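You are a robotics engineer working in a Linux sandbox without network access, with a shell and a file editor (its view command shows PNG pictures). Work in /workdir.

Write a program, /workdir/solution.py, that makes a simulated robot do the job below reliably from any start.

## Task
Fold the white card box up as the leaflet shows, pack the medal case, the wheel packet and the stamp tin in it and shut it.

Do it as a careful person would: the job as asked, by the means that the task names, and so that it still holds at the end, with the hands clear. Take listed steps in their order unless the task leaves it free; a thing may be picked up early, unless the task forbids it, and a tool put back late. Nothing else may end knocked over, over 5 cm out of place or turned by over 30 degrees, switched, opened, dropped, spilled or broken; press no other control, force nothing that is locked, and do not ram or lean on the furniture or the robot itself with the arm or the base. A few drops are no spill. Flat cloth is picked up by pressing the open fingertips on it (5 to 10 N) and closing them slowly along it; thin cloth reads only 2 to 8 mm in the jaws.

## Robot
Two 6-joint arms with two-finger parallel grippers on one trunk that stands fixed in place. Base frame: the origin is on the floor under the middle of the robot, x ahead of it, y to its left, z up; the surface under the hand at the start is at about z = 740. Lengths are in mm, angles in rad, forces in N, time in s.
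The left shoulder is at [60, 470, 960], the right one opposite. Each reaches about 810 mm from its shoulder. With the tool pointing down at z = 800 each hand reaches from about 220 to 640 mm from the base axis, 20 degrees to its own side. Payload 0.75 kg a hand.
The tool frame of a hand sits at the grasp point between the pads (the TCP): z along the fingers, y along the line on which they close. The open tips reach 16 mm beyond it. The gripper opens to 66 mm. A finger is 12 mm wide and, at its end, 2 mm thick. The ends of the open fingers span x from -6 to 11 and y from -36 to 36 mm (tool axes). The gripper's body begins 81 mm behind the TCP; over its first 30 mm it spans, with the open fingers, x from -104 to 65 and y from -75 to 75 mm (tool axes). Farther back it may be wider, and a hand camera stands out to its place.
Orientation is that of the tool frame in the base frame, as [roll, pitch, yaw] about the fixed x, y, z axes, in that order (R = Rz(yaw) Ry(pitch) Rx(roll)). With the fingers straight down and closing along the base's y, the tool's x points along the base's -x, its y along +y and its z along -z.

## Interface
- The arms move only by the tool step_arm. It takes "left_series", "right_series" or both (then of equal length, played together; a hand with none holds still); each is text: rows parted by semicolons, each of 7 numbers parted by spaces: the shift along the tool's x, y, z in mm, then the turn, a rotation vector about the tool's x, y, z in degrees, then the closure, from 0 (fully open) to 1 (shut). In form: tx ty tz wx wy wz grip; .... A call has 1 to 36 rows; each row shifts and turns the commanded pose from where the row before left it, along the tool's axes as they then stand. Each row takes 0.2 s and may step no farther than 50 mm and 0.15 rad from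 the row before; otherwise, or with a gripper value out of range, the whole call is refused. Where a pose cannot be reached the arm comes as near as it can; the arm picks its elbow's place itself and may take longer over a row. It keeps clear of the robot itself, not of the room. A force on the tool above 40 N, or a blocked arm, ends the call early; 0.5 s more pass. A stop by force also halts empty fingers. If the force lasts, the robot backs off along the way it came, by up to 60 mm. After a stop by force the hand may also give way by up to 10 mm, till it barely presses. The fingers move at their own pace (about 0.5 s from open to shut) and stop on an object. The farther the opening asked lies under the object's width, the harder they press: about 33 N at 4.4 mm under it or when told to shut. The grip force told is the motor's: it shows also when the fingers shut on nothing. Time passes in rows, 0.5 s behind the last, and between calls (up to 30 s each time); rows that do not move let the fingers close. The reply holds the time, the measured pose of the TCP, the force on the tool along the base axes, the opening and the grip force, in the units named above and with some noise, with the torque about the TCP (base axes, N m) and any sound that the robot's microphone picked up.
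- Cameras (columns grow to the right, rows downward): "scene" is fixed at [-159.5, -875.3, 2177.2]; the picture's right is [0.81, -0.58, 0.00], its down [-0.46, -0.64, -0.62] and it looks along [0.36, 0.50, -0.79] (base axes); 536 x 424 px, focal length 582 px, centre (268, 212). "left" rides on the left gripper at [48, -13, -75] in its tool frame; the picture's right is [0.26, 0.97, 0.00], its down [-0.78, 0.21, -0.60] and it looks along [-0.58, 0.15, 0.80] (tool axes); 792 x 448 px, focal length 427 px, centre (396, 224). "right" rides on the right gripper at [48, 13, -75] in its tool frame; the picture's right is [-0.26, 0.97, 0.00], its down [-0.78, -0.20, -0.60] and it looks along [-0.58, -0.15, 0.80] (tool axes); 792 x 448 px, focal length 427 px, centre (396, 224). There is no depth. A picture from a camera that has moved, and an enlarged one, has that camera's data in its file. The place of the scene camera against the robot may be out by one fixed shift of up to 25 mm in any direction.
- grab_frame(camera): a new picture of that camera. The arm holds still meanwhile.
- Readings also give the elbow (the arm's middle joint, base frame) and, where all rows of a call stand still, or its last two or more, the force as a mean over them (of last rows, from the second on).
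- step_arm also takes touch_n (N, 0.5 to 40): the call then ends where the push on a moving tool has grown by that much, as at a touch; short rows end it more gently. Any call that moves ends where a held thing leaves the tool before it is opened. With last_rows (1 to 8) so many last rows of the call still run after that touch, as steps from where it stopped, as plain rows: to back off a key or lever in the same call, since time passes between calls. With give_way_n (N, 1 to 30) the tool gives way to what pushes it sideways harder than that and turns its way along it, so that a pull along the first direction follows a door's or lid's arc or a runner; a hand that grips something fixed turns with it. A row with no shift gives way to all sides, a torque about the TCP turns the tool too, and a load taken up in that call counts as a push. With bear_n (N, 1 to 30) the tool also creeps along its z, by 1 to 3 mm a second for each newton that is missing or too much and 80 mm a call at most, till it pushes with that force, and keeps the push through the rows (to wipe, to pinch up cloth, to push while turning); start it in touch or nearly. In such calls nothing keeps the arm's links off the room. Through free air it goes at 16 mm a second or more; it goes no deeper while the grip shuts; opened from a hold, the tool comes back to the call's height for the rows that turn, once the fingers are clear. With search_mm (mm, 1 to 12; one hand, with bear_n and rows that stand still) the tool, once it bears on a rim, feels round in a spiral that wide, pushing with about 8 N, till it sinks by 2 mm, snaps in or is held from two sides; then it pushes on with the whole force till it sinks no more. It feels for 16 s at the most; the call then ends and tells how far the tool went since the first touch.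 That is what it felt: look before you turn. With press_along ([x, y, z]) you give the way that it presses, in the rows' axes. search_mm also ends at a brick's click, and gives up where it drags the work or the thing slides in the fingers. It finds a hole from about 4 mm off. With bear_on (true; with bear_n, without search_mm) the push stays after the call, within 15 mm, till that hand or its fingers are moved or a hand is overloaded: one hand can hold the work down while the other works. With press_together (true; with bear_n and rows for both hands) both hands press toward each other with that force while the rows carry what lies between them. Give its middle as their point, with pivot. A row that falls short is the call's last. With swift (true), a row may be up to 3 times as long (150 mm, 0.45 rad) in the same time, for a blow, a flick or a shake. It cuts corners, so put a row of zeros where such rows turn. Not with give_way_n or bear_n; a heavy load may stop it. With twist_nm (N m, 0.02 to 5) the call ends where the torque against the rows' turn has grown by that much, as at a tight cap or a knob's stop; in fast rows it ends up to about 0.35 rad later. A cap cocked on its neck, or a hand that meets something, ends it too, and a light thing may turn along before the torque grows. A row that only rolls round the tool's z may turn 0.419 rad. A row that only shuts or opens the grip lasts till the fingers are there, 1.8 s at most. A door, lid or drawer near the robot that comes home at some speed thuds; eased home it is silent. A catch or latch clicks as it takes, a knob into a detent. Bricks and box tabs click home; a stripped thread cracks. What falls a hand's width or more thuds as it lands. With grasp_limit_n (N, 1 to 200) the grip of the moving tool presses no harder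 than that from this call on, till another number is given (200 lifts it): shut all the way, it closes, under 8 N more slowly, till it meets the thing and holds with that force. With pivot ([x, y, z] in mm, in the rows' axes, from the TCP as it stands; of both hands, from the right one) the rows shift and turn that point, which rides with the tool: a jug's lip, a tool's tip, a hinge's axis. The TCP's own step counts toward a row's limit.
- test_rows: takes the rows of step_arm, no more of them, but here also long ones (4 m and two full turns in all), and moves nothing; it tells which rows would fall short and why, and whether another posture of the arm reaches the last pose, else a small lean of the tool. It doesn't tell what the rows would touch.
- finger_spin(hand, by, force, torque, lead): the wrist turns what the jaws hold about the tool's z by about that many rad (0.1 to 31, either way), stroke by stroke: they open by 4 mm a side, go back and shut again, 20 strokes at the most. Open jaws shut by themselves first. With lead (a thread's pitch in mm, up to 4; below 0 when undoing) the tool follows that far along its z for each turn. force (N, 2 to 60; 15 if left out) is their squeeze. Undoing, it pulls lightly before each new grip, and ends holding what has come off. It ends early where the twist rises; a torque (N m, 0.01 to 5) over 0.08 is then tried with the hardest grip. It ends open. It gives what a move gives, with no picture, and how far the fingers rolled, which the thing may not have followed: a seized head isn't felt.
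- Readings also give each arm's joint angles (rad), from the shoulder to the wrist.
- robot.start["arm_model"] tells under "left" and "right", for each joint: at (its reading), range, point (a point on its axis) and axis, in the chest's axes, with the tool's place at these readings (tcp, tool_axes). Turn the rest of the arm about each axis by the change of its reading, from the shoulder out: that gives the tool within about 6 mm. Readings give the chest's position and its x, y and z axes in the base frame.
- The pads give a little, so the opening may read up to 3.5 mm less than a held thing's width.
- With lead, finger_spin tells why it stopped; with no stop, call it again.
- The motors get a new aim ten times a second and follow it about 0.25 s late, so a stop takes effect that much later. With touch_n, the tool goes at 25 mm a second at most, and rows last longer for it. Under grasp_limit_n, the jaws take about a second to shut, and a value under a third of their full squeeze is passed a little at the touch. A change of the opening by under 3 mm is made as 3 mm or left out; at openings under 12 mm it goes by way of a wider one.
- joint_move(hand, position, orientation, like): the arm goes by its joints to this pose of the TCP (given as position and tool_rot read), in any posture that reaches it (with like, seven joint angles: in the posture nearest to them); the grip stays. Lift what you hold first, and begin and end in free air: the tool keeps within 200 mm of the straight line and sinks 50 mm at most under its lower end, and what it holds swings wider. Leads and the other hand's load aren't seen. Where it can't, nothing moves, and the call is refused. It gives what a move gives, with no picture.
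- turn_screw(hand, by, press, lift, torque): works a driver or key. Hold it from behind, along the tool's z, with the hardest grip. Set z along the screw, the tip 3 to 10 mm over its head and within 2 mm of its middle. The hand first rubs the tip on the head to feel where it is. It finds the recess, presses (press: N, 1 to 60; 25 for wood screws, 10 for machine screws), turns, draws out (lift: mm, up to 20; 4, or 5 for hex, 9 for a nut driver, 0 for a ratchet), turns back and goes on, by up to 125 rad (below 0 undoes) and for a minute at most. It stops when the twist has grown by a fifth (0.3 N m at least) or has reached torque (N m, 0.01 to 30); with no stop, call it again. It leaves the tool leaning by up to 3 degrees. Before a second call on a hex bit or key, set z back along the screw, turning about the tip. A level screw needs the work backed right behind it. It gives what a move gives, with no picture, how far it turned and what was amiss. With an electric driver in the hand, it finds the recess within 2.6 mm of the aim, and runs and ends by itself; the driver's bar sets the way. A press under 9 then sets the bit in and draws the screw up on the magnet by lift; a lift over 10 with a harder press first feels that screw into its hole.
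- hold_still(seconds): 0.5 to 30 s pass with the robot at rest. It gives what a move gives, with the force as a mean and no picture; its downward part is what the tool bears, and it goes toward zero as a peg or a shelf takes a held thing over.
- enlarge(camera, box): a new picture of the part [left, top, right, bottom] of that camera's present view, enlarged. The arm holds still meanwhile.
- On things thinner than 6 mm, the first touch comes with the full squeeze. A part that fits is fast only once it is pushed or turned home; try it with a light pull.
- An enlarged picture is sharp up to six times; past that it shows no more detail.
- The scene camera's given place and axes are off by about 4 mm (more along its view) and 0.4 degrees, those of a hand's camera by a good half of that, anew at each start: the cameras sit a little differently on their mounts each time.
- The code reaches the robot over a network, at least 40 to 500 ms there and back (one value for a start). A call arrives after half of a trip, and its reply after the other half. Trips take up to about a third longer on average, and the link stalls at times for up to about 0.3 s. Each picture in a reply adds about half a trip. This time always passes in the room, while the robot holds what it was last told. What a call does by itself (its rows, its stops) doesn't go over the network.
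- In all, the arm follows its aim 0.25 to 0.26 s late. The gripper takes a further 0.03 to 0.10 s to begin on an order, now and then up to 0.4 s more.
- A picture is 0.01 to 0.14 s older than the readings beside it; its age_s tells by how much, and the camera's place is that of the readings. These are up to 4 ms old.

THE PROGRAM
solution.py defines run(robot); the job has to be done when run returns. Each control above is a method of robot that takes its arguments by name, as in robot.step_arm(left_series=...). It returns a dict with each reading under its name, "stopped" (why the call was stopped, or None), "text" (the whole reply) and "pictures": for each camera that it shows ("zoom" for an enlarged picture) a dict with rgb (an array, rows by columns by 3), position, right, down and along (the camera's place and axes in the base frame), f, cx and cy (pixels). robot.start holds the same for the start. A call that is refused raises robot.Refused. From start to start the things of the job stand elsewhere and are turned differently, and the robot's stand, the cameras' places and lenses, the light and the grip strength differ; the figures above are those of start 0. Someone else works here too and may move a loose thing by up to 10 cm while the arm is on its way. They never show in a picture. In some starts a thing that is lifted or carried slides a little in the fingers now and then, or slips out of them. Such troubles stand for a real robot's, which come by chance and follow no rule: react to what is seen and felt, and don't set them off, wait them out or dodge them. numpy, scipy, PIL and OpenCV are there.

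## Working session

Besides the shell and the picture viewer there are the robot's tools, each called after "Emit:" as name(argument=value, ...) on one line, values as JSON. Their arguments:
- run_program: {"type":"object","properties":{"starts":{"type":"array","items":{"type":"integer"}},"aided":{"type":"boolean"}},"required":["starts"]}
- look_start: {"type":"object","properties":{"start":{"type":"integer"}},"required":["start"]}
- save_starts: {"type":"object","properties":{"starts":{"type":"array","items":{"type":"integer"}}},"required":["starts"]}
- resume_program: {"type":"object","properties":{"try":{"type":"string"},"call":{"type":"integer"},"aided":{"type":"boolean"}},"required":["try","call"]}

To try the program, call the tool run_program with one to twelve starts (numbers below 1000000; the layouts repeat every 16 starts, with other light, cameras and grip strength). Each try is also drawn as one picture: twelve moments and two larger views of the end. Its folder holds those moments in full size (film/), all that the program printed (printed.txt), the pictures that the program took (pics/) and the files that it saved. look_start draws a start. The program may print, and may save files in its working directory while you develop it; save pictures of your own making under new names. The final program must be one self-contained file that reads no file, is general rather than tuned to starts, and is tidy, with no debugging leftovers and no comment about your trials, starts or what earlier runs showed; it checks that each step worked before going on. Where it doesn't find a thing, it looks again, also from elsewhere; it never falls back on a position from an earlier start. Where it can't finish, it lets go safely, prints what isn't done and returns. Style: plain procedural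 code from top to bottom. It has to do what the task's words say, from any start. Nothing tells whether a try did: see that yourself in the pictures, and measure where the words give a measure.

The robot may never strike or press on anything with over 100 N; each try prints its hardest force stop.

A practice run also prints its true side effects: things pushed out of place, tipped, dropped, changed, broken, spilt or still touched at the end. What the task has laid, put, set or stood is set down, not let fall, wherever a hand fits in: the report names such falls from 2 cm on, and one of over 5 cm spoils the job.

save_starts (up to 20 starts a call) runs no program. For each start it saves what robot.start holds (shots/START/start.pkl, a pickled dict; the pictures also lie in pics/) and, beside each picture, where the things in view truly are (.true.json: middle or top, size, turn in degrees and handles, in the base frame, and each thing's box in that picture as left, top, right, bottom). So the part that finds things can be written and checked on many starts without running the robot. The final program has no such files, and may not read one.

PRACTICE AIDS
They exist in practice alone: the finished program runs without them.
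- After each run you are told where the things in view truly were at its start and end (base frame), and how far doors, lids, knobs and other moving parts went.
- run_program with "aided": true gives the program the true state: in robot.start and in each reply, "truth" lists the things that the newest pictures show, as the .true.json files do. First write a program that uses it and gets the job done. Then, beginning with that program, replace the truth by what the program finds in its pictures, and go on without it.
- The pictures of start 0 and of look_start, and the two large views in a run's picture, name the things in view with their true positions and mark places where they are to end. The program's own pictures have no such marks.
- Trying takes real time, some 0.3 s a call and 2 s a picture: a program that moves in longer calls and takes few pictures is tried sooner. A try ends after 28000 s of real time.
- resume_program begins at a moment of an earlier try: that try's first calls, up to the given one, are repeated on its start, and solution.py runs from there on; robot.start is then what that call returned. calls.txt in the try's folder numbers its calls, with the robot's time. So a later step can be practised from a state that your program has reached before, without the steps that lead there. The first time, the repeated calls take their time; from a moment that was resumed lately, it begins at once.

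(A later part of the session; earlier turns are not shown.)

```bash
cd /workdir/dev; cat e_box.py f_fold.py dbg.py dry.py mk.sh
```

```text
# ---------------------------------------------------------------- choosing postures that reach and keep clear

X, Y = vec(1, 0, 0), vec(0, 1, 0)
# The hand as balls (x, y, z, radius) in the tool frame; a finger's y counts from its pad.
PALM = np.array([[x, y, -83, 21] for x in (-21, 21) for y in (-59, -20, 20, 59)]
                + [[46, 0, -80, 24], [-62, 0, -113, 27], [-88, 0, -113, 27],
                   [0, 0, -125, 44], [0, 0, -165, 38], [0, 0, -200, 42]], float)
FINGER = np.array([[x, y, z, y] for xs, y, z in (((-3, 7), 6, -2), ((-7, 8), 8.5, -14), ((-9, 9), 11, -28),
                                                   ((-8, 8), 14, -46)) for x in xs], float)
PLATFORM = np.array([[-400, -600, 783], [175, 600, 833]], float)
GOODS = {'wheel packet': (95, 40, 20), 'stamp tin': (75, 46, 18), 'medal case': (54, 54, 20)}


def lean(degrees, heading):
    """The way the fingers point when they lean from straight down toward the level direction heading."""
    a = np.radians(degrees)
    return np.sin(a) * heading - np.cos(a) * UP


def level(degrees):
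    return vec(np.cos(np.radians(degrees)), np.sin(np.radians(degrees)), 0)


def at(tip, T, opening=0.0, push=NO_PUSH):
    """Pose with the middle between the finger tips at tip and tool axes T, all in the box frame."""
    R, origin = box_frame(state['box'])
    return origin + R @ (tip - TIP * T[:, 2]), R @ T, opening, R @ push


def pad_at(point, T, facing, opening, push=NO_PUSH):
    """Pose with the lowest corner of the pad that looks along facing at point."""
    corner = 3.5 - 5.5 * np.clip(T[2, 0] / 0.05, -1, 1)
    return at(point + np.sign(facing @ T[:, 1]) * opening / 2 * T[:, 1] - corner * T[:, 0], T, opening, push)


def balls(hand, q, opening):
    """The arm from the elbow on as balls (x, y, z, radius) in the base frame; the fingers come last."""
    p, R = forward(hand, q)
    finger = FINGER + [0, opening / 2, 0, 0]
    local = np.vstack([PALM, finger, finger * [1, -1, 1, 1]])
    elbow = shoulder(hand) + rot_z(-SIDE[hand] * q[0]) @ rot_y(q[1]) @ vec(60, 0, 300)
    arm = np.linspace(elbow, p - WRIST * R[:, 2], 6)[:-1]
    return np.vstack([np.c_[arm, np.full(5, 42.0)], np.c_[p + local[:, :3] @ R.T, local[:, 3]]])


def block_gap(points, low, high):
    """Distance of points from a block."""
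    return np.linalg.norm(np.maximum(np.maximum(low - points, points - high), 0), axis=-1)


def card_blocks(folds):
    """Each panel as a block in the base frame: its axes, its origin and two opposite corners."""
    R, origin = box_frame(state['box'])
    return {name: (R @ Q, origin + R @ t, np.r_[np.min(PANELS[name][3], 0), -CARD / 2],
                   np.r_[np.max(PANELS[name][3], 0), CARD / 2]) for name, (Q, t) in panel_frames(folds).items()}


def room_blocks():
    """The leaflet and the goods that lie about, as blocks."""
    blocks = [(rot_z(place[2]), vec(*place[:2], TABLE), -vec(*GOODS[name][:2], 0) / 2, vec(*GOODS[name]) / [2, 2, 1])
              for name, place in state['goods'].items()]
    return blocks + state['leaflet']


def tightness(body, card, other=None):
    """How many mm are lacking for the balls of an arm to be well clear of everything."""
    points, radii, solid = body[:, :3], body[:, 3], len(body) - 2 * len(FINGER)
    lack = [24 - np.min(block_gap(points, *PLATFORM) - radii), 12 - np.min((points[:, 2] - radii)[:solid] - TABLE)]
    for Q, t, low, high in card:
        gap = block_gap((points - t) @ Q, low, high) - radii
        lack += [8 - gap[:solid].min(), -2 - gap[solid:].min()]
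    for Q, t, low, high in room_blocks():
        lack.append((12 if high[2] > 50 else 4) - np.min(block_gap((points - t) @ Q, low, high) - radii))
    if other is not None:
        lack.append(22 - np.min(np.linalg.norm(points[:, None] - other[:, :3], axis=2) - radii[:, None] - other[:, 3]))
    return max(0.0, *lack)


def strain(q):
    """A cost for joints near their ends, an arm at full stretch and a wrist that is nearly straight."""
    margin = np.minimum(q - LIMITS[:, 0], LIMITS[:, 1] - q).min()
    return 60 * max(0, 0.25 - margin) + 30 * max(0, 0.85 - q[2]) + 60 * max(0, 0.4 - q[4]) \
        + 4 * max(0, abs(q[3]) - 1.3) + 0.3 * abs(q[5])


def judge(hand, steps, other=None, bound=np.inf):
    """Cost of a series of (pose, blocks of card) for a hand, and the balls that it sweeps."""
    cost, swept, q = 0.0, [], None
    for (p, R, opening, _), card in steps:
        before, q = q, inverse(hand, p, R, like=q)
        if q is None or (before is not None and np.abs(q - before).max() > 2.0):
            return np.inf, None
        swept.append(balls(hand, q, opening))
        cost = max(cost, strain(q) + 2 * tightness(swept[-1], card, other))
        if cost >= bound:
            return np.inf, None
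    return cost, np.vstack(swept)


def choose(hand, options, steps_of, other=None):
    """The best of the options (price, option): its cost, the option and the balls that it sweeps."""
    best = (np.inf, None, None)
    for price, option in sorted(options, key=lambda each: each[0]):
        if price >= best[0]:
            break
        cost, swept = judge(hand, steps_of(option), other, best[0] - price)
        if price + cost < best[0]:
            best = price + cost, option, swept
    return best


def other_hand(hand):
    return HANDS[1 - HANDS.index(hand)]


def standing(folds, but=()):
    """Blocks of the panels that stand off the table."""
    frames = panel_frames(folds)
    return [block for name, block in card_blocks(folds).items()
            if name not in but and (frames[name][0][2, 2] < 0.99 or frames[name][1][2] > 12 + CARD)]


def hold_pose(grip, height=CARD, push=NO_PUSH):
    spot, T = grip
    return at(spot + height * UP - (3.5 - 5.5 * np.clip(T[2, 0] / 0.05, -1, 1)) * T[:, 0], T, 56.0, push)


def hold_options(spots):
    return [(price + 0.04 * tilt, (spot, axes(lean(tilt, level(heading)), roll * level(heading + 90))))
            for price, spot in spots for tilt in (10, 25, 40) for heading in range(0, 360, 30) for roll in (1, -1)]


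def choose_hold(hand, spots, card, other):
    """How a hand can press the card to the table with both finger tips; spots are (price, place)."""
    return choose(hand, hold_options(spots), lambda grip: [(hold_pose(grip), card), (hold_pose(grip, 70), card)], other)


def both(step=3.0, **poses):
    """Move both hands at once, each through its own poses."""
    return play({hand: straight_path(hand, each, step) for hand, each in poses.items()})


def carried(pose, box, push=NO_PUSH):
    """A pose as it would be if the box took the hand along to the place box."""
    (R0, origin0), (R1, origin1) = box_frame(state['box']), box_frame(box)
    return origin1 + R1 @ R0.T @ (pose[0] - origin0), R1 @ R0.T @ pose[1], pose[2], pose[3] + push


def slide(goal, spots):
    """Press on the card with one hand and slide it to the place goal."""
    start, card = state['box'], standing(state['folds'])
    way = np.r_[(goal - start)[:2], wrap(goal[2] - start[2])]
    plans = [(*choose(hand, hold_options(spots), lambda grip: [
        (hold_pose(grip, 70), card), (hold_pose(grip), card), (carried(hold_pose(grip), start + way / 2), []),
        (carried(hold_pose(grip), goal), []), (carried(hold_pose(grip, 70), goal), [])]), hand) for hand in HANDS]
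    cost, grip, _, hand = min(plans, key=lambda plan: plan[0])
    print('slide', hand, cost, grip[0], grip[1][:, 2])
    go(hand, hold_pose(grip, 90))
    move(hand, hold_pose(grip, 10))
    trim(hand)
    move(hand, hold_pose(grip), hold_pose(grip, CARD, -9 * UP), step=3)
    (p0, R0), pressed = pose_now(hand), hold_pose(grip, CARD, -9 * UP)
    drag = 4 * np.r_[way[:2], 0] / max(10, np.linalg.norm(way[:2]))
    move(hand, *[carried(pressed, start + way * s, drag) for s in np.linspace(0.1, 1, 10)], step=6)
    p1, R1 = pose_now(hand)
    turn = rot_vector(R1 @ R0.T)[2]
    tips0, tips1 = p0 + TIP * R0[:, 2], p1 + TIP * R1[:, 2]
    state['box'] = np.r_[(tips1 + rot_z(turn) @ (box_frame(start)[1] - tips0))[:2], wrap(start[2] + turn)]
    move(hand, hold_pose(grip, CARD, -4 * UP), hold_pose(grip), hold_pose(grip, 90))


# ---------------------------------------------------------------- folding


def crease(name):
    """A flat panel's crease: a point on it, the way across the panel, the way along it, and the panel's length."""
    _, point, direction, outline = PANELS[name]
    along = vec(*direction, 0)
    across = np.cross(UP, along)
    return vec(*point, CARD / 2), across, along, np.max((np.array(outline) - point) @ across[:2])


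def outside(name, degrees, radius, shift):
    """A point on the outer face of a panel that hangs on a flat one, and the way in which the face moves there."""
    point, across, along, _ = crease(name)
    a = np.radians(degrees)
    radial, inward = np.cos(a) * across + np.sin(a) * UP, np.cos(a) * UP - np.sin(a) * across
    return point + shift * along + radius * radial - CARD / 2 * inward, radial, inward


def plan_raise(name, shifts, spots, folds, tilt=6):
    """The hands and their postures for raising a panel by its edge while the other hand holds the card down."""
    point, across, along, length = crease(name)
    stages = [(a, standing({**folds, name: a}, but=[name])) for a in (0, 50, 95, 140)]
    best = (np.inf,)
    for hand in HANDS:
        for price, shift in shifts:
            Q = rot(np.radians(tilt) * np.cross(UP, across))
            options = [(price + 0.08 * abs(side), axes(Q @ lean(side, along), roll * Q @ across))
                       for side in range(-45, 46, 9) for roll in (1, -1)]
            cost, T, swept = choose(hand, options, lambda T: [
                (pad_at(outside(name, a, length, shift)[0] + 2 * UP, T, -across, 30.0), card) for a, card in stages])
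            if cost < best[0]:
                aligned = [(0.2 * max(0, abs((spot - point) @ along - shift) - 15), spot) for spot in spots]
                extra, grip, _ = choose_hold(other_hand(hand), aligned, standing({**folds, name: 140}), swept)
                best = min(best, (cost + extra, hand, shift, T, grip), key=lambda each: each[0])
    return best


# Points on the edges of the shut fingers, from the middle of their tips.
SHUT = np.array([[np.interp(d, (0, 18, 42, 60), x), side * np.interp(d, (0, 18, 42, 60), (2, 12, 22, 28)), -d]
                 for x in ((-2, -9, -20, -22), (9, 13, 20, 22)) for side in (-1, 1) for d in range(0, 61, 3)])


def poke(folds, name, spot, T, face=-1):
    """Where the shut finger tips are when they touch a panel at spot, on its outer (-1) or inner face.

    Gives the place of the tips, the way into the face and the point of the panel that is really touched."""
    Q, t = panel_frames(folds)[name]
    fingers = vec(*spot, 0) + SHUT @ T.T @ Q
    depth = np.where(within(PANELS[name][3], fingers), -face * fingers[:, 2], -np.inf)
    return Q @ vec(*spot, face * (CARD / 2 + depth.max())) + t, -face * Q[:, 2], fingers[depth.argmax(), :2]


def plan_push(name, angles, targets, spots, folds, face=-1):
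    """The hands and their postures for pushing a panel through these angles with shut finger tips."""
    stages = [({**folds, name: a}, standing({**folds, name: a}, but=[name])) for a in angles]
    best = (np.inf,)
    for hand in HANDS:
        for target in targets:
            options = []
            for tilt, heading, turn in np.ndindex(3, 12, 8):
                T = axes(lean(15 + 14 * tilt, level(30 * heading)), level(45 * turn))
                pokes = [poke(each, name, target, T, face) for each, _ in stages]
                astray = [np.linalg.norm(touched - target) for _, _, touched in pokes]
                options.append((0.3 * max(astray) + 0.3 * astray[-1] + tilt, (T, pokes)))
            cost, choice, swept = choose(hand, options, lambda option: [
                (at(tip, option[0]), card) for (tip, _, _), (_, card) in zip(option[1], stages)])
            if cost < best[0]:
                T, pokes = choice
                point, inward, _ = pokes[len(pokes) // 2]
                aligned = [(0.1 * max(0, abs(np.cross(inward, spot - point)[2]) - 15), spot) for spot in spots]
                card = standing(stages[0][0]) + standing(stages[-1][0])
                extra, grip, _ = choose_hold(other_hand(hand), aligned, card, swept)
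                best = min(best, (cost + extra, hand, target, T, grip), key=lambda each: each[0])
    return best


import pickle, base64, time
np.set_printoptions(precision=2, suppress=True, linewidth=200)
SHORT={'left side':'side-','right side':'side+','left front ear':'front ear-','right front ear':'front ear+','left back ear':'back ear-','right back ear':'back ear+','front wall':'front','wall top':'top','inner wall':'inner','back wall':'back','lid':'lid','left lid wing':'wing-','right lid wing':'wing+','lid flap':'flap'}
_calls=[0]
def truth():
    f={};b=None
    for t in state['reply'].get('truth',[]):
        if t['name']=='white card box': b=t
        elif 'now' in t: f[SHORT[t['name'][15:]]]=t['now']
    state.setdefault('seen',{}).update(f)
    return b,f
def say(tag,*hands):
    b,f=truth(); r=state['reply']; s='[%s] t=%.0f '%(tag,r['clock'])
    R,o=box_frame(state['box'])
    for h in hands:
        p,T=pose_now(h); pa,_=pose_aimed(h)
        s+='%s tip %s err %s F %s op %.0f sq %.0f| '%(h[0],np.round(R.T@(p+TIP*T[:,2]-o),1),np.round(R.T@(p-pa),1),np.round(R.T@r[h+'_ft_force']),r[h+'_opening'],r[h+'_finger_force'])
    if b: s+='box %s %s tilt %s '%([int(v) for v in b['centre']],int(b['yaw']),b['tilt'])
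    s+=' '.join('%s=%d'%(k,round(v)) for k,v in sorted(f.items()) if abs(v)>=1)
    for l in r['text'].split('\n'):
        if 'sound' in l or 'heard' in l or 'click' in l: s+=' SOUND '+l
    if r['stopped']: s+=' STOP '+r['stopped']
    print(s)
def save(tag):
    d={k:v for k,v in state.items() if k not in('robot','reply')}
    if 'scene' in d: d['scene']={k:(v if k not in('rgb','clear') else np.zeros(v.shape[:2],bool)) for k,v in d['scene'].items()}
    d['clock']=state['reply']['clock']
    pickle.dump(d,open('state_%s.pkl'%tag,'wb')); print('saved',tag,state['reply']['clock'])
def load(robot):
    import zlib
    state.update(pickle.loads(zlib.decompress(base64.b64decode(STATE)))); state['robot']=robot; state['reply']=robot.start; state.setdefault('push',{h:NO_PUSH for h in HANDS}); state.setdefault('goods',{}); state.setdefault('trim',{h:np.zeros(6) for h in HANDS}); state.setdefault('folds',{}); state.setdefault('leaflet',[(rot_z(0.127)@rot_y(0.26),vec(615,-35,740),vec(0,-200,0),vec(30,200,300))])
    if 'left_position' not in robot.start: state['reply']=robot.hold_still(seconds=0.5)
def go(hand,pose,**o):
    q=inverse(hand,pose[0],pose[1]); assert q is not None,('unreachable',hand,pose[0])
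    return play({hand:swing_path(hand,q,pose[2])},**o)
def snap(radius=170,c=(0,0,0)):
    R,o=box_frame(state['box']); return zoomed_scene(o+R@vec(*c),radius)
def still(t=0.5): state['reply']=state['robot'].hold_still(seconds=t)
def angles(tag,*h):
    if 'truth' in state['reply']: pass
    r=state['robot'].grab_frame(camera='scene'); still(); say(tag,*h)
LOG=[]
_play=play
def play(paths,**o):
    s=_play(paths,**o); r=state['reply']
    if s: print('  !stop t=%.0f'%r['clock'],s,[(h[0],boxF(h)) for h in paths])
    for l in r['text'].split('\n'):
        if any(w in l for w in('short','body','sound','heard','click')): print('  !t=%.0f'%r['clock'],l[:200])
    if not s:
        for h in paths:
            q=read_joints(h); LOG.append((h,q,inverse(h,*state['command'][h],like=q,strict=False),vec(*r[h+'_ft_force']),vec(*r[h+'_ft_torque'])))
    return s
def savelog(): pickle.dump(LOG,open('log.pkl','wb'))
def tipb(h,finger=0):
    R,o=box_frame(state['box']); p,T=pose_now(h); return R.T@(p+TIP*T[:,2]+finger*state['reply'][h+'_opening']/2*T[:,1]-o)
def tpoint(name,x,y):
    Q,t=panel_frames(truth()[1])[name]; return Q@vec(x,y,-1.5)+t
def boxF(h): return np.round(rot_z(-state['box'][2])@state['reply'][h+'_ft_force']).astype(int)
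def true_box():
    b,f=truth(); return np.array(b['centre'][:2]),b['yaw']

def cheat():
    """take box pose and folds from the truth"""
    play({h:swing_path(h,park_joints(h)) for h in HANDS}); r=state['robot'].grab_frame(camera='scene'); state['reply']['truth']=r['truth']
    b,f=truth(); state['folds']={**state['folds'],**state['seen'],**f}; state['seen']={}
    for t in state['reply']['truth']:
        n=SHORT.get(t['name'][15:],'')
        if 'ear' in n and 'side'+n[-1] not in f and abs(t['now'])<20: print('  (side%s~%.0f)'%(n[-1],np.degrees(np.arcsin(min(1,(t['centre'][2]-741.5)/24.5)))),end='')
    if b is not None:
        new=vec(*b['centre'][:2],np.radians(b['yaw']))
        lid=[t for t in state['reply']['truth'] if t['name']=='white card box lid']
        if lid and abs(state['folds'].get('back',0))<45:
            d=vec(*lid[0]['centre'][:2])-new[:2]; new[2]=wrap(np.arctan2(d[1],d[0])-np.pi/2)
        new=new+vec(1.3,-5.4,-0.010)
        if np.abs((new-state['box'])*[1,1,200]).max()>1.3: state['box']=new
    print('  box',np.round(state['box'][:2]),round(np.degrees(state['box'][2])),' '.join('%s=%.0f'%kv for kv in sorted(state['folds'].items()) if abs(kv[1])>.9))
def err(h):
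    R,o=box_frame(state['box']); p,T=pose_now(h); pa,Ta=pose_aimed(h); return np.round(R.T@(p+TIP*T[:,2]-pa-TIP*Ta[:,2]),1)
def ff(*names): f=truth()[1]; return '/'.join('%.0f'%f[n] if n in f else '?' for n in names)
W=('front','top','inner'); E=('side+','side-','front ear+','front ear-')
def opn(h): return '%.1f/%.0fN'%(state['reply'][h+'_opening'],state['reply'][h+'_finger_force'])
import sys,runpy,numpy as np,io,contextlib
from scipy.spatial.transform import Rotation as Ro
g=runpy.run_path('/workdir/solution.py'); G=g['run'].__globals__; state=G['state']
class Fake:
    class Refused(Exception): pass
    def __init__(s): s.start={}; s.t=0; s.pose=None
    def rep(s):
        if s.pose is None: s.pose={h:[state['command'][h][0].copy(),state['command'][h][1].copy(),state['opening'][h]] for h in('left','right')}
        r={'clock':s.t,'stopped':None,'text':'','truth':[{'name':'white card box','centre':[*state['box'][:2],0],'yaw':np.degrees(state['box'][2]),'tilt':0}]}
        for h,(p,R,o) in s.pose.items():
            q=G['inverse'](h,p,R,like=state['aim'][h],strict=False)
            r.update({h+'_position':list(p),h+'_tool_rot':list(Ro.from_matrix(R).as_euler('xyz')),h+'_ft_force':np.zeros(3),h+'_ft_torque':np.zeros(3),h+'_opening':o,h+'_finger_force':0,h+'_joint angles':list(np.insert(q,2,0))})
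        return r
    def hold_still(s,seconds): s.t+=seconds; return s.rep()
    def step_arm(s,**k):
        s.rep()
        for h in('left','right'):
            if h+'_series' in k:
                rows=np.array([[float(v) for v in r.split()] for r in k[h+'_series'].split(';')])
                assert len(rows)<=36 and np.linalg.norm(rows[:,:3],axis=1).max()<=50 and np.radians(np.linalg.norm(rows[:,3:6],axis=1)).max()<=.15,'refused'
                for r in rows:
                    p,R,_=s.pose[h]; s.pose[h]=[p+R@r[:3],R@G['rot'](np.radians(r[3:6])),66*(1-r[6])]
        s.t+=.2*len(rows)+.5
        return s.rep()
    def grab_frame(s,camera,box=None):
        p={'rgb':np.zeros((20,20,3),'u1'),'position':[0,0,2000],'right':[1,0,0],'down':[0,-1,0],'along':[0,0,-1],'f':500,'cx':10,'cy':10}
        return {'pictures':{camera:p,'zoom':p},'truth':[]}
    enlarge=grab_frame
import os; os.chdir('/tmp')
out=io.StringIO()
try:
    with contextlib.redirect_stdout(out): g['run'](Fake())
    print('dry ok', state['reply']['clock'])
except Exception as e:
    import traceback; print(out.getvalue()[-400:]); print(''.join(traceback.format_exc().splitlines(True)[-9:]))
if len(sys.argv)>1: print(out.getvalue())
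#!/bin/bash
# usage: mk.sh EXP.py [run_dir_prefix state_tag]
cd /workdir/dev; cat a_base.py b_model.py c_vision.py d_motion.py $(ls e_*.py f_*.py g_*.py 2>/dev/null) dbg.py > L.py
cp L.py ../solution.py
if [ -n "$2" ]; then python3 - "$2" "$3" >> ../solution.py <<'P'
import sys,glob,base64,zlib,pickle
d=glob.glob('/workdir/runs/'+sys.argv[1]+'*')[0]; b=open(d+'/state_%s.pkl'%sys.argv[2],'rb').read()
print('STATE=%r'%base64.b64encode(zlib.compress(b)).decode())
t=pickle.loads(b)['clock']
c=[l.split() for l in open(d+'/calls.txt')]; c=[l for l in c if len(l)>3 and l[3] in('step_arm','hold_still','joint_move')]
m=min(c,key=lambda l:abs(float(l[1])-t)); print('resume',d.split('/')[-1],m,t,file=sys.stderr)
P
fi
cat "$1" >> ../solution.py; python3 -m py_compile ../solution.py
```

```bash
cd /workdir/dev; cat x1.py; tail -25 ../runs/063_start15/calls.txt | cut -c1-260
```

```text
def over(name,tops,targets,spots,F,low=55,Hf=14):
    t0=time.time(); a0=state['folds'].get(name,0)
    cost,P,tg,T,grip=plan_push(name,[a0,(a0+tops[-1])/2,tops[-1]],targets,spots,state['folds'])
    H=other_hand(P); print(name,'cost %.1f'%cost,P,tg,np.round(T[:,2],2),grip[0],np.round(grip[1][:,2],2),round(time.time()-t0,1))
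    hold=lambda z=3,f=0,fx=NO_PUSH: hold_pose(grip,z,fx-f*UP)
    def arc(a,f=0,up=0):
        p,i,_=poke({**state['folds'],name:a},name,tg,T); return at(p+up*UP,T,0,f*i)
    go(H,hold(100)); go(P,arc(a0-12,0,80))
    both(6,**{H:[hold(10)],P:[arc(a0-12,0,20)]}); trim(H,P)
    both(3,**{H:[hold(),hold(3,Hf)],P:[arc(a0-12)]}); a=a0
    par=PANELS[name][0]
    for top in tops:
        o='  '
        for b in np.linspace(a,top,4)[1:]:
            move(P,*[arc(c,F) for c in np.linspace(a,b,4)],step=4); a=b; o+=' %d:%s'%(b,ff(name,par))
        move(P,*[arc(c,0) for c in np.linspace(top,low,8)],step=5); a=low; print(o,'rest',ff(name,par),true_box())
    both(6,**{H:[hold(),hold(100)],P:[arc(low,0,80)]})
    cheat()
def tool(t): return axes(lean(t,Y),Y)
def low(y,z,t,op,fy=0,fz=0): return pad_at(vec(0,y,z),tool(t),Y,op,vec(0,fy,fz))
def front_hold(H,P):
    sw=judge(P,[(pad_at(vec(0,-83,25),tool(0),Y,66),[]),(pad_at(vec(0,-83,40),tool(45),Y,66),[])])[1]
    cost,grip,_=choose_hold(H,[(0,vec(0,y,0)) for y in(40,60)],standing(state['folds']),sw); state['grip']=grip
def hold(z=3,f=0,fx=0): return hold_pose(state['grip'],z,-fx*Y-f*UP)
def out(c,a,r):
    a=np.radians(a); rad,i=-np.cos(a)*Y+np.sin(a)*UP,np.cos(a)*UP+np.sin(a)*Y; return vec(0,c,1.5)+r*rad-1.5*i,rad,i
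def precrease(P='right',H='left',top=165,Hf=16):
    op=30; L=49.8; N=13; T=tool(6); c=-133
    def flat(o,h,f=0,dn=0): return pad_at(out(c,0,L+o)[0]+h*UP,T,Y,op,f*Y-dn*UP)
    def arc(a,f,t): p,r,i=out(c,a,L); return pad_at(p,T,Y,op,-f*r+t*i)
    def arc2(a,f):
        p,r,i=out(c,a,L); p=p-9*UP if a<=90 else out(c,a,L-9)[0]+(a-90)/90*4*UP
        if a<45: i=unit(i-r*(45-a)/30)
        return pad_at(p,T,Y,op,f*i)
    front_hold(H,P)
    go(H,hold(90)); go(P,flat(10,70))
    both(6,**{H:[hold(12)],P:[flat(10,12)]}); trim(H,P)
    both(3,**{H:[hold(),hold(3,Hf)],P:[flat(10,0),flat(10,0,0,9)]}); o='  dn %s'%err(P)
    both(3,**{H:[hold(3,Hf,6)],P:[flat(0,0,12,7)]}); o+=' in %s'%err(P)
    both(3,**{H:[hold(3,Hf,N*.5)],P:[flat(0,0,N,4),flat(0,0,N,0)]}); o+=' un %s'%err(P)
    for a in(10,25,40,55,70,85): move(P,arc(a,N-a/10,min(a*.15,3)),step=3); o+=' %s'%ff(*W)
    both(3,**{H:[hold(3,Hf)],P:[arc(a,0,0),flat(-20,50),flat(6,40),flat(6,4)]})
    o+=' rest '+ff(*W)
    move(P,flat(6,2),flat(0,4),step=3)
    move(P,*[arc2(a,4) for a in np.linspace(40,top,6)],step=3); o+=' %s %s'%(ff(*W),err(P))
    move(P,*[arc2(a,0) for a in np.linspace(top,70,5)],flat(-10,45),flat(-10,90),step=4)
    print(o,'rest',ff(*W),ff(*E),true_box())
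def raise_front(P='right',H='left',Hf=16):
    L=49.5
    def arc(a,r,f,t): p,rad,i=out(-81.5,a,r); return pad_at(p,tool(45),Y,66,-f*rad+t*i)
    move(P,low(-160,110,6,66),low(-175,70,45,66),low(-142,30,45,66),low(-142,8,45,66)); trim(P)
    move(P,low(-142,1.4,45,66),low(-142,1.4,45,66,0,-8),step=3); o='dn %s'%err(P)
    both(3,**{H:[hold(3,Hf,6)],P:[low(-131,1.4,45,66,12,-6)]}); o+=' in %s %s'%(err(P),ff(*W))
    move(P,low(-131,1.4,45,66,12,0),*[arc(a,L,12-a/5,4) for a in(10,20,30)],step=3); print(o,ff(*W)); o=''
    for a,r in((35,42),(50,40),(65,40),(80,40),(92,41)): move(P,arc(a,r,0,6),step=3); o+=' %d:%s,%s'%(a,ff(*W),ff(*E))
    print(o,true_box())
def press_ears(P='right'):
    opts=[(abs(t)*.05,axes(lean(t,Y),r*X)) for t in(0,15,30) for r in(1,-1)]
    def pose(T,z,f=0): return at(vec(0,-81,z)-3.5*T[:,0],T,66,-f*UP)
    cost,T,_=choose(P,opts,lambda T:[(pose(T,40),[]),(pose(T,100),[])]); print(cost,T[:,2],T[:,1])
    go(P,pose(T,110)); move(P,pose(T,62)); trim(P)
    move(P,pose(T,38),pose(T,38,5),step=3); print(ff(*E),err(P)); move(P,pose(T,110)); print(ff(*E))
def tuck(psi,f,r=38):
    a=np.radians(psi); y,z=-74.7+r*np.cos(a)+1.5*np.sin(a),49.5-r*np.sin(a)+1.5*np.cos(a)
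    t=np.radians(np.interp(psi,(-30,0,30,70),(38,18,5,-3))); op=(y+83)/np.cos(t)
    return low(-83,z-op*np.sin(t),np.degrees(t),op,np.interp(psi,(0,60),(5,1)),-f)
def tuck(psi,z0,f,fy,r=33):
    a=np.radians(psi); y,z=-74.7+r*np.cos(a)+1.5*np.sin(a),49.5-r*np.sin(a)+1.5*np.cos(a)
    return low(-83,z0,np.degrees(np.arctan2(z-z0,y+83)),np.hypot(z-z0,y+83),fy,-f)
def stiffness(hand,q):
    tips=[p+TIP*R[:,2] for p,R in (forward(hand,q+d) for d in np.vstack([np.zeros(6),1e-4*np.eye(6)]))]
    J=(np.array(tips[1:])-tips[0])/1e-4
    return np.linalg.inv(J.T@(J/STIFFNESS[:,None]))
def miss(hand):
    (p,R),(pa,Ra)=pose_now(hand),pose_aimed(hand); return pa+TIP*Ra[:,2]-p-TIP*R[:,2]
def follow(hand,poses,limit=8,gain=.7,extra=NO_PUSH,log=None):
    for p,R,op,push in poses:
        move(hand,(p,R,op,push+extra),step=3)
        if log: print('   ',log(),err(hand),np.round(rot_z(-state['box'][2])@(push+extra),1))
        extra=extra+gain*stiffness(hand,state['aim'][hand])@miss(hand); extra=extra*min(1,limit/(np.linalg.norm(extra)+1e-9))
    return extra
def pinch_side(P,s,y=-30):
    opts=[(abs(t)*.05,(t,r)) for t in range(-30,31,10) for r in(1,-1)]
    def pose(o,z,op,tilt=0):
        Q=rot_y(np.radians(-s*tilt)); return at(vec(86.6*s,y,1.5)+Q@vec(0,0,z),Q@axes(lean(o[0],Y),o[1]*X),op)
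    cost,o,_=choose(P,opts,lambda o:[(pose(o,25,30),[]),(pose(o,90,30),[])]); print(cost,o)
    go(P,pose(o,100,36,-6)); move(P,pose(o,60,36,-6)); trim(P)
    move(P,pose(o,24,36,-6),pose(o,24,16,0),pose(o,24,0,6),step=4); still(.5); print(ff(*E),err(P),opn(P))
    move(P,pose(o,24,30,0),pose(o,100,30,0),step=6); print(ff(*E))
def raise_front(P='right',H='left',Hf=16):
    L=49.5
    def arc(a,r,f,t): p,rad,i=out(-81.5,a,r); return pad_at(p,tool(45),Y,66,-f*rad+t*i)
    go(P,low(-175,90,45,66)); move(P,low(-175,70,45,66),low(-142,30,45,66),low(-142,8,45,66)); trim(P)
    move(P,low(-142,1.4,45,66),low(-142,1.4,45,66,0,-8),step=3); o='dn %s'%err(P)
    both(3,**{H:[hold(3,Hf,6)],P:[low(-131,1.4,45,66,12,-6)]}); o+=' in %s %s'%(err(P),ff(*W))
    move(P,low(-131,1.4,45,66,12,0),*[arc(a,L,12-a/5,4) for a in(10,20,30)],step=3); print(o,ff(*W)); o=''
    return follow(P,[arc(a,r,0,3) for a,r in((35,40),(45,37),(55,37),(65,37),(75,36),(83,33),(90,30))],log=lambda:ff(*W)+' '+ff(*E))
def raise_front(P='right',H='left',Hf=16):
    L=49.5; log=lambda:ff(*W)+' '+ff(*E)
    def arc(a,r,f,t,tl=45): p,rad,i=out(-81.5,a,r); return pad_at(p,tool(tl),Y,66,-f*rad+t*i)
    go(P,low(-175,90,45,66)); move(P,low(-175,70,45,66),low(-142,30,45,66),low(-142,8,45,66)); trim(P)
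    move(P,low(-142,1.4,45,66),low(-142,1.4,45,66,0,-8),step=3); o='dn %s'%err(P)
    both(3,**{H:[hold(3,Hf,6)],P:[low(-131,1.4,45,66,12,-6)]}); o+=' in %s %s'%(err(P),ff(*W))
    move(P,low(-131,1.4,45,66,12,0),*[arc(a,L,12-a/5,4) for a in(10,20,30)],step=3); print(o,ff(*W)); o=''
    move(P,*[arc(a,L,12-a/6,4) for a in(40,50,60,68)],step=3); print(log(),err(P))
    both(4,**{H:[hold(3,Hf,2)],P:[arc(68,L,0,0),arc(50,L+3,0,0),low(-135,35,45,66),low(-130,22,50,66)]}); print(log(),err(P)); trim(P); save('b')
    return follow(P,[arc(a,r,0,(a-30)/20,50) for a,r in((35,37),(45,37),(55,37),(65,37),(75,37),(83,35),(89,32))],gain=.5,log=log)
def lift(name,shifts,spots,N=13,tilt=6,Hf=17,op=30,top=140,F=5):
    t0=time.time(); cost,P,shift,T,grip=plan_raise(name,[(0,s) for s in shifts],spots,state['folds'],tilt)
    H=other_hand(P); print(name,'cost %.1f'%cost,P,shift,np.round(T[:,2],2),grip[0],np.round(grip[1][:,2],2),round(time.time()-t0,1))
    _,n,along,L=crease(name); par=PANELS[name][0]
    hold=lambda z=3,f=0,fx=0: hold_pose(grip,z,fx*n-f*UP)
    def flat(out,h,f=0,dn=0): return pad_at(outside(name,0,L+out,shift)[0]+h*UP,T,-n,op,-f*n-dn*UP)
    def arc(a,f,t):
        p,r,i=outside(name,a,L,shift); return pad_at(p,T,-n,op,-f*r+t*i)
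    def arc2(a,f):
        p,r,i=outside(name,a,L,shift)
        p=p-9*UP if a<=90 else outside(name,a,L-9,shift)[0]
        if a<45: i=unit(i-r*(45-a)/30)
        return pad_at(p,T,-n,op,f*i)
    go(H,hold(100)); go(P,flat(10,90))
    both(6,**{H:[hold(14)],P:[flat(10,12)]}); trim(H,P)
    both(3,**{H:[hold(),hold(3,Hf)],P:[flat(10,0),flat(10,0,0,9)]}); o='  dn %s'%err(P)
    both(3,**{H:[hold(3,Hf,N*.5)],P:[flat(0,0,N,7)]}); o+=' in %s'%err(P)
    move(P,flat(0,0,N,4),flat(0,0,N,0),*[arc(a,N,min(a*.3,6)) for a in(8,16,24,32,40,48)],step=3); o+=' '+ff(name,par)
    both(3,**{H:[hold(3,Hf)],P:[arc(48,0,0),flat(6,34),flat(6,4)]})
    print(o,'rest',ff(name),true_box()); o='  '
    move(P,flat(6,2),flat(0,2),step=3); e=NO_PUSH
    for a in np.linspace(25,top,7):
        e=follow(P,[arc2(a,F*min(1,a/120))],8,.5,e); o+=' %d:%s %s'%(a,ff(name),err(P))
    move(P,*[arc2(a,0) for a in np.linspace(top,70,6)],step=4)
    print(o,'rest',ff(name),true_box())
    both(6,**{H:[hold(),hold(100)],P:[flat(-15,40),flat(-15,100)]})
    cheat()
def lift_test(name,shifts,spots,trials,Hf=18,op=30):
    cost,P,shift,T,grip=plan_raise(name,[(0,s) for s in shifts],spots,state['folds'],6)
    H=other_hand(P); print(name,'cost %.1f'%cost,P,shift,np.round(T[:,2],2),grip[0],np.round(grip[1][:,2],2))
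    _,n,along,L=crease(name); par=PANELS[name][0]
    hold=lambda z=3,f=0,fx=0: hold_pose(grip,z,fx*n-f*UP)
    def flat(out,h,f=0,dn=0): return pad_at(outside(name,0,L+out,shift)[0]+h*UP,T,-n,op,-f*n-dn*UP)
    def arc(a,f,t):
        p,r,i=outside(name,a,L,shift); return pad_at(p,T,-n,op,-f*r+t*i)
    go(H,hold(100)); go(P,flat(10,90))
    both(6,**{H:[hold(14)],P:[flat(10,12)]}); trim(H,P)
    for N in trials:
        both(3,**{H:[hold(),hold(3,Hf)],P:[flat(10,0),flat(10,0,0,9)]}); o='N %d dn %s'%(N,err(P))
        both(3,**{H:[hold(3,Hf,N*.55)],P:[flat(0,0,N,7)]}); o+=' in %s'%err(P)
        move(P,flat(0,0,N,4),flat(0,0,N,0),step=3); print(o,' un %s'%err(P),boxF(P))
        for a in(4,8,12,16,24,32,40):
            move(P,arc(a,N,min(a*.3,6)),step=3); print('  ',a,ff(name,par),np.round(tipb(P)-(rot_z(-state['box'][2])@(arc(0,0,0)[0]+TIP*arc(0,0,0)[1][:,2]-box_frame(state['box'])[1])),1),boxF(P))
        both(3,**{H:[hold(3,Hf)],P:[arc(40,0,0),flat(10,34),flat(10,12)]}); print('rest',ff(name),true_box())
        if truth()[1].get(name,0)>4: break
def lift(name,shifts,spots,N=14,tilt=6,Hf=17,op=30,top=140,F=5):
    t0=time.time(); cost,P,shift,T,grip=plan_raise(name,[(0,s) for s in shifts],spots,state['folds'],tilt)
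    H=other_hand(P); print(name,'cost %.1f'%cost,P,shift,np.round(T[:,2],2),grip[0],np.round(grip[1][:,2],2),round(time.time()-t0,1))
    _,n,along,L=crease(name); par=PANELS[name][0]
    hold=lambda z=3,f=0,fx=0: hold_pose(grip,z,fx*n-f*UP)
    def flat(out,h,f=0,dn=0): return pad_at(outside(name,0,L+out,shift)[0]+h*UP,T,-n,op,-f*n-dn*UP)
    def arc(a,f,t,drop=0):
        p,r,i=outside(name,a,L,shift)
        p=p-drop*UP if a<=90 else outside(name,a,L-drop,shift)[0]
        return pad_at(p,T,-n,op,-f*r+t*i)
    go(H,hold(100)); go(P,flat(10,90))
    both(6,**{H:[hold(14)],P:[flat(10,12)]}); trim(H,P)
    both(3,**{H:[hold(),hold(3,Hf)],P:[flat(10,0),flat(10,0,0,9)]}); o='  dn %s'%err(P)
    both(3,**{H:[hold(3,Hf,N*.5)],P:[flat(0,0,N,7)]}); o+=' in %s'%err(P)
    move(P,flat(0,0,N,4),flat(0,0,N,0),*[arc(a,N,min(a*.3,5)) for a in(9,18,28)],step=4); o+=' %s %s'%(ff(name,par),err(P))
    keep=state['trim'][P]; k=rise(P,arc(28,N,5)); o+=' rise%d %s %s'%(k,ff(name),err(P)); state['trim'][P]=keep
    both(4,**{H:[hold(3,Hf)],P:[arc(28,0,0),flat(8,20),flat(8,0),flat(8,0,0,6)]}); o+=' rest '+ff(name)
    both(3,**{H:[hold(3,Hf,5)],P:[flat(0,0,10,4)]}); o+=' in %s %s'%(err(P),ff(name))
    move(P,flat(0,0,10,0),arc(18,10,3,5),arc(30,8,3,6),step=4); o+=' %s %s'%(ff(name),err(P))
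    k=rise(P,arc(30,8,3,6)); move(P,arc(42,5,3,8),step=4); o+=' rise%d %s %s'%(k,ff(name),err(P)); state['trim'][P]=keep
    print(o,true_box()); o='  '; e=NO_PUSH
    for a in np.linspace(60,top,6):
        e=follow(P,[arc(a,0,F*min(1,a/120),9)],8,.5,e); o+=' %d:%s %s'%(a,ff(name),err(P))
    both(4,**{H:[hold(3,Hf)],P:[arc(a,0,0,9) for a in np.linspace(top,70,6)]})
    print(o,'rest',ff(name),true_box())
    both(6,**{H:[hold(),hold(100)],P:[flat(-15,40),flat(-15,100)]})
    cheat()

def rise(hand,pose,limit=9,tries=4):
    """go to pose and add lift until the tips are as high as asked"""
    p,R,op,push=pose; extra=0; K=stiffness(hand,state['aim'][hand])
    for k in range(tries):
        lack=miss(hand)[2]
        if lack<2.5: break
        extra+=min(lack*.7,6); move(hand,(p+extra*UP,R,op,push),step=3) if False else None
        state['trim'][hand]=state['trim'][hand]-(inverse(hand,p+min(lack*.7,6)*UP,R,like=state['aim'][hand],strict=False)-inverse(hand,p,R,like=state['aim'][hand],strict=False))
        move(hand,pose)
    return k
def slip_test(name,P,shift,spots,trials,Hf=17):
    H=other_hand(P); _,n,along,L=crease(name); side_dir=along*np.sign(along@rot_z(-state['box'][2])@(box_frame(state['box'])[1]-shoulder(P)))
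    def tool(side,tilt):
        Q=rot(np.radians(tilt)*np.cross(UP,n))
        return min((axes(Q@lean(side,side_dir),r*Q@n) for r in(1,-1)),key=lambda T:judge(P,[(pad_at(outside(name,0,L,shift)[0],T,-n,30),[])])[0])
    js=[judge(P,[(pad_at(outside(name,0,L,shift)[0],tool(s,t),-n,30),[])]) for s,t,N in trials]
    cost,grip,_=choose_hold(H,[(0,s) for s in spots],standing(state['folds']),np.vstack([j[1] for j in js])); print(name,[round(j[0]) for j in js],round(cost),grip[0]); assert cost<25
    hold=lambda z=3,f=0,fx=0: hold_pose(grip,z,fx*n-f*UP)
    go(H,hold(100)); move(H,hold(14)); trim(H); move(H,hold(),hold(3,Hf),step=3)
    for side,tilt,N in trials:
        T=tool(side,tilt)
        def flat(out,h,f=0,dn=0): return pad_at(outside(name,0,L+out,shift)[0]+h*UP,T,-n,30,-f*n-dn*UP)
        def arc(a,f,t): p,r,i=outside(name,a,L,shift); return pad_at(p,T,-n,30,-f*r+t*i)
        go(P,flat(8,60)); move(P,flat(8,12)); trim(P)
        move(P,flat(8,0),flat(8,0,0,7),step=3)
        both(3,**{H:[hold(3,Hf,4)],P:[flat(0,0,10,5)]}); o='%d %d N%d in %s'%(side,tilt,N,err(P))
        both(3,**{H:[hold(3,Hf,N*.4)],P:[flat(0,0,N,0)]}); z0=tipb(P)[2]
        for a in range(3,23,3):
            move(P,arc(a,N,a*.15),step=1)
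            def rec(): w=truth()[1].get(name,0); return ' %.1f(%.1f)'%(w,tipb(P)[2]-z0-L*np.sin(np.radians(w)))
            o+=rec()
            if a==9: still(8); o+=' wait'+rec()
            if np.linalg.norm(err(P)[:2])>9: o+=' slip'; break
        both(3,**{H:[hold(3,Hf)],P:[arc(a,0,0),flat(8,25),flat(8,60)]}); print(o,'rest',ff(name))
    both(6,**{H:[hold(),hold(100)],P:[flat(8,100)]}); cheat()
def pinch(folds,name,spot,way,roll,op,push=NO_PUSH,back=0):
    Q,t=panel_frames({**state['folds'],**folds})[name]; T=axes(Q@way,roll*Q[:,2])
    return at(Q@vec(*spot,0)+t-back*T[:,2]-2.5*T[:,0],T,op,push)
def best(hand,opts,steps,but,other=None):
    c,o,sw=choose(hand,[(0,o) for o in opts],lambda o:[(p,standing({**state['folds'],**f},but=but)) for f,p in steps(o)],other); print('  plan',hand,'%.1f'%c,o); assert c<30; return o,sw
def press(H,spots,sw,card=None,f=16):
    c,grip,_=choose_hold(H,[(0,vec(*s,0)) for s in spots],card or standing(state['folds']),sw); print('  hold %.1f'%c,grip[0]); assert c<30
    go(H,hold_pose(grip,110)); move(H,hold_pose(grip,12)); trim(H); move(H,hold_pose(grip),hold_pose(grip,3,-f*UP),step=3); state['grip']=grip
def unpress(H): move(H,hold_pose(state['grip']),hold_pose(state['grip'],110))
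def run(robot):
    load(robot); P,H='left','right'; LID=['lid','flap','wing+','wing-']; A=('back','lid','flap'); WW=('wing+','wing-')
    b,l=state['folds']['back'],state['folds']['lid']
    def st(r,op=0): return [(f,pinch(f,'flap',(0,303),-Y,r,op)) for f in({'back':b*s,'lid':l*s,'flap':a} for s,a in((1,5),(1,30),(.7,60),(.3,90),(.1,115),(.05,132)))]
    r,sw=best(P,(1,-1),st,LID); press(H,[(0,-20),(0,-40),(0,0)],sw)
    go(P,pinch({'flap':5},'flap',(0,303),-Y,r,50,back=60)); trim(P); move(P,st(r,50)[0][1]); move(P,st(r)[0][1]); print(opn(P))
    move(P,*[p for _,p in st(r)],step=5); print(ff(*A),err(P),opn(P)); still(20)
    move(P,st(r)[3][1]); move(P,st(r,50)[3][1]); move(P,pinch({'flap':60},'flap',(0,303),-Y,r,50,back=50)); unpress(H); cheat(); save('a')
    b,l=state['folds']['back'],state['folds']['lid']
    def fw(r,op=0,back=0): return at(vec(0,-78,20+back),axes(lean(0,Y),r*Y),op)
    rh,sw=best(H,(1,-1),lambda r:[({},fw(r)),({'back':88,'lid':35},fw(r,30))],list(W)+list(E))
    go(H,fw(rh,40,80)); move(H,fw(rh,40,40)); trim(H); move(H,fw(rh,40)); move(H,fw(rh)); print(opn(H))
    def push(b,l,t,r,d=125,off=0):
        Q,o=panel_frames({'back':b,'lid':l})['lid']; return at(o+Q@vec(0,129.7+d,-6-off),axes(lean(t,-Y),r*X),0)
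    way=((b,l,62),(30,35,60),(55,40,50),(80,40,45),(88,45,45),(88,55,45),(86,65,42),(78,82,40),(78,92,38),(80,100,38),(90,90,38))
    r,sw=best(P,(1,-1),lambda r:[({'back':w[0],'lid':w[1]},push(*w,r)) for w in way],LID)
    go(P,push(*way[0],r,230,0)); move(P,push(*way[0],r,190,20)); trim(P); move(P,push(*way[0],r,130,20))
    for k,w in enumerate(way):
        move(P,push(*w,r),step=5); print(w,ff(*A),ff(*WW),ff('side+','side-'),err(P),true_box())
        if k==3: move(H,fw(rh,30)); move(H,fw(rh,30,40),at(vec(0,-150,80),axes(lean(20,Y),rh*Y),30)); save('b')
        if k in(6,8): snap(130,(0,0,20))
    move(P,push(*w,r,off=60)); print(ff(*A)); cheat(); snap(130,(0,0,20))
421 1362.5 s step_arm
422 1364.3 s step_arm
423 1365.6 s step_arm
424 1371.7 s step_arm
425 1373.7 s step_arm
426 1376.1 s step_arm
427 1377.9 s step_arm
428 1382.8 s step_arm
429 1387.2 s step_arm
430 1391.0 s step_arm
431 1392.2 s step_arm
432 1396.0 s step_arm
433 1398.1 s step_arm
434 1399.9 s step_arm
435 1401.5 s step_arm
436 1401.7 s enlarge
437 1403.5 s step_arm
438 1405.2 s step_arm
439 1405.5 s enlarge
440 1407.5 s step_arm
441 1408.6 s step_arm
442 1411.0 s step_arm
443 1416.4 s step_arm
444 1416.7 s grab_frame
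445 1417.1 s enlarge
```

```bash
cd /workdir/dev
cat >> x_lib.py <<'E'
def true_goods():
    for t in state['reply']['truth']:
        if t['name'] in GOODS:
            c=vec(417,15,0); p=c+rot_z(-.010)@(vec(*t['centre'])-c); state['goods'][t['name']]=vec(p[0]+1.3,p[1]-5.4,np.radians(t['yaw'])-.01)
SLOTS={'medal case':(40,-19),'stamp tin':(-32,-19),'wheel packet':(0,41)}
def pack(name):
    place=state['goods'].pop(name); size=GOODS[name]; card=standing(state['folds'])
    def grasp(o,z,op): 
        T=rot_z(place[2]+o[0]*np.pi/2)@axes(lean(o[1],X),Y); return vec(*place[:2],TABLE+z)-TIP*T[:,2]-3*T[:,0],T,op,NO_PUSH
    def drop(o,z,op):
        T=rot_z(o[2]*np.pi)@axes(lean(o[1],X),Y); return at(vec(*SLOTS[name],z+3)-3*T[:,0],T,op)
    opts=[(abs(t)*.1,(k,t,f)) for k in range(4) if k%2==0 or size[0]==size[1] for t in range(-40,41,10) for f in(0,1)]
    c,o,_,h=min([(*choose(h,opts,lambda o:[(grasp(o,6,66),card),(grasp(o,100,66),card),(drop(o,100,size[1]),card),(drop(o,6,size[1]+4),card)]),h) for h in HANDS],key=lambda e:e[0])
    print(name,h,round(c),o)
    go(h,grasp(o,110,66)); move(h,grasp(o,30,66)); trim(h); move(h,grasp(o,6,66),step=4); move(h,grasp(o,6,0),grasp_limit_n=12); still(1); print(opn(h))
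    move(h,grasp(o,110,0)); go(h,drop(o,110,0)); move(h,drop(o,30,0)); trim(h); move(h,drop(o,6,0),step=4); print(err(h),opn(h))
    move(h,drop(o,6,size[1]+6)); move(h,drop(o,110,size[1]+6),grasp_limit_n=200); play({h:swing_path(h,park_joints(h))})
def corner_pinch(t,r,op=0,back=0):
    T=axes(lean(t,X),r*Y); return at(vec(-55,-78,26)-back*T[:,2],T,op)
def lid_tip(b,l,d,t,op,r,off=0,f=0):
    """upper finger tip on the lid's outer face"""
    Q,o=panel_frames({'back':b,'lid':l})['lid']; T=axes(lean(t,-Y),r*Y); up=-r*T[:,1]
    return at(o+Q@vec(0,129.7+d,-2.5-off)-op/2*up-3.5*T[:,0],T,op,f*Q[:,2])
def back_tip(b,t,r,f=0,rad=38,dn=0):
    p,_,i=outside('back',b,rad,0); T=axes(lean(t,-Y),r*Y); up=-r*T[:,1]
    return at(p+33*up-3.5*T[:,0],T,66,f*i-dn*UP)
A=('back','lid','flap'); WW=('wing+','wing-'); LID=['back','lid','flap','wing+','wing-']
def peek(tag,*h):
    r=state['robot'].grab_frame(camera='scene'); state['reply']['truth']=r['truth']; b=truth()[0]
    print(tag,ff(*A),ff(*WW),ff('side+','side-'),*[err(x) for x in h],*((np.round(b['centre']),b['yaw'],b['tilt']) if b else ()))
E
cat x_lib.py > x1.py; cat >> x1.py <<'E'
def run(robot):
    load(robot); B,F='left','right'; cheat(); true_goods()
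    if not state['goods']: state['goods']={'medal case':vec(570,-329,-1.87),'wheel packet':vec(283,394,-2.08),'stamp tin':vec(459,-278,-.63)}
    for n in('stamp tin','medal case','wheel packet'): pack(n)
    cheat(); snap(130,(0,0,20)); save('a')
    b,l=state['folds']['back'],state['folds']['lid']
    o,sw=best(F,[(t,r) for t in(45,50,55,60) for r in(1,-1)],lambda o:[({},corner_pinch(*o,30,60))]+[({'back':90,'lid':a},corner_pinch(*o)) for a in(20,40,60)],list(W)+list(E))
    go(F,corner_pinch(*o,36,110)); move(F,corner_pinch(*o,36,50)); trim(F); move(F,corner_pinch(*o,36)); move(F,corner_pinch(*o)); print(opn(F)); state['cp']=o
    way=[(b,l,150,60,0),(20,30,143,62,0),(30,45,140,62,0),(40,55,140,60,0)]
    r,sw=best(B,(1,-1),lambda r:[({},lid_tip(*w,r,8)) for w in way]+[({},back_tip(bb,t,r)) for bb,t in((90,72),(90,25))],LID+['back ear+','back ear-']); state['r']=r
    go(B,lid_tip(b,l,210,60,0,r,-20)); move(B,lid_tip(b,l,175,60,0,r,14)); trim(B)
    move(B,lid_tip(*way[0],r,14),lid_tip(*way[1],r,8),*[lid_tip(*w,r) for w in way[2:]],step=5); peek('up',B,F)
    move(B,lid_tip(20,35,130,65,0,r,5),lid_tip(15,30,125,65,0,r,10),step=5); peek('rest',B,F); save('b')
    move(B,lid_tip(25,35,90,70,30,r),lid_tip(45,35,65,72,60,r),step=4); peek('mid',B,F)
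    move(B,back_tip(70,72,r,3),step=4); peek('b70',B,F)
    move(B,back_tip(90,70,r,5),step=4); peek('b90',B,F); save('c')
    for t in(58,48,38):
        move(B,back_tip(90,t,r,4,dn=2),step=3); peek('t%d'%t,B,F); snap(110,(0,0,40))
    save('d')
E
./mk.sh x1.py 063 a; python3 dry.py v
```

```text
dry ok 129.30000000000004
  box [429. -75.] 5 back=14 back ear+=87 back ear-=85 flap=63 front=89 front ear+=90 front ear-=90 inner=90 lid=9 side+=90 side-=89 top=89 wing+=93 wing-=78
stamp tin right 0 (0, 0, 0)
0.0/0N
[ 0. -0. -0.] 0.0/0N
medal case right 1 (1, 10, 0)
0.0/0N
[ 0. -0.  0.] 0.0/0N
wheel packet left 29 (2, 20, 0)
0.0/0N
[ 0.3 -0.6  0.7] 0.0/0N
  box [429. -75.] 5 back=14 back ear+=87 back ear-=85 flap=63 front=89 front ear+=90 front ear-=90 inner=90 lid=9 side+=90 side-=89 top=89 wing+=93 wing-=78
saved a 83.40000000000003
  plan right 9.7 (50, 1)
0.0/0N
  plan left 3.1 1
up ?/?/? ?/? ?/? [-0.4  0.5 -0.9] [-0. -0.  0.]
rest ?/?/? ?/? ?/? [-3.8  2.3 -1.9] [-0. -0.  0.]
saved b 114.90000000000005
mid ?/?/? ?/? ?/? [ 0. -0.  0.] [-0. -0.  0.]
b70 ?/?/? ?/? ?/? [-5.3 -5.6  4. ] [-0. -0.  0.]
b90 ?/?/? ?/? ?/? [ -9.9 -10.1  12.2] [-0. -0.  0.]
saved c 124.80000000000004
t58 ?/?/? ?/? ?/? [-6.8 -8.8 17. ] [-0. -0.  0.]
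t48 ?/?/? ?/? ?/? [-6.5 -9.  17.4] [-0. -0.  0.]
t38 ?/?/? ?/? ?/? [-10.2  -5.3  -1.7] [-0. -0.  0.]
saved d 129.30000000000004
resume 063_start15 ['418', '1356.5', 's', 'step_arm'] 1356.5
```

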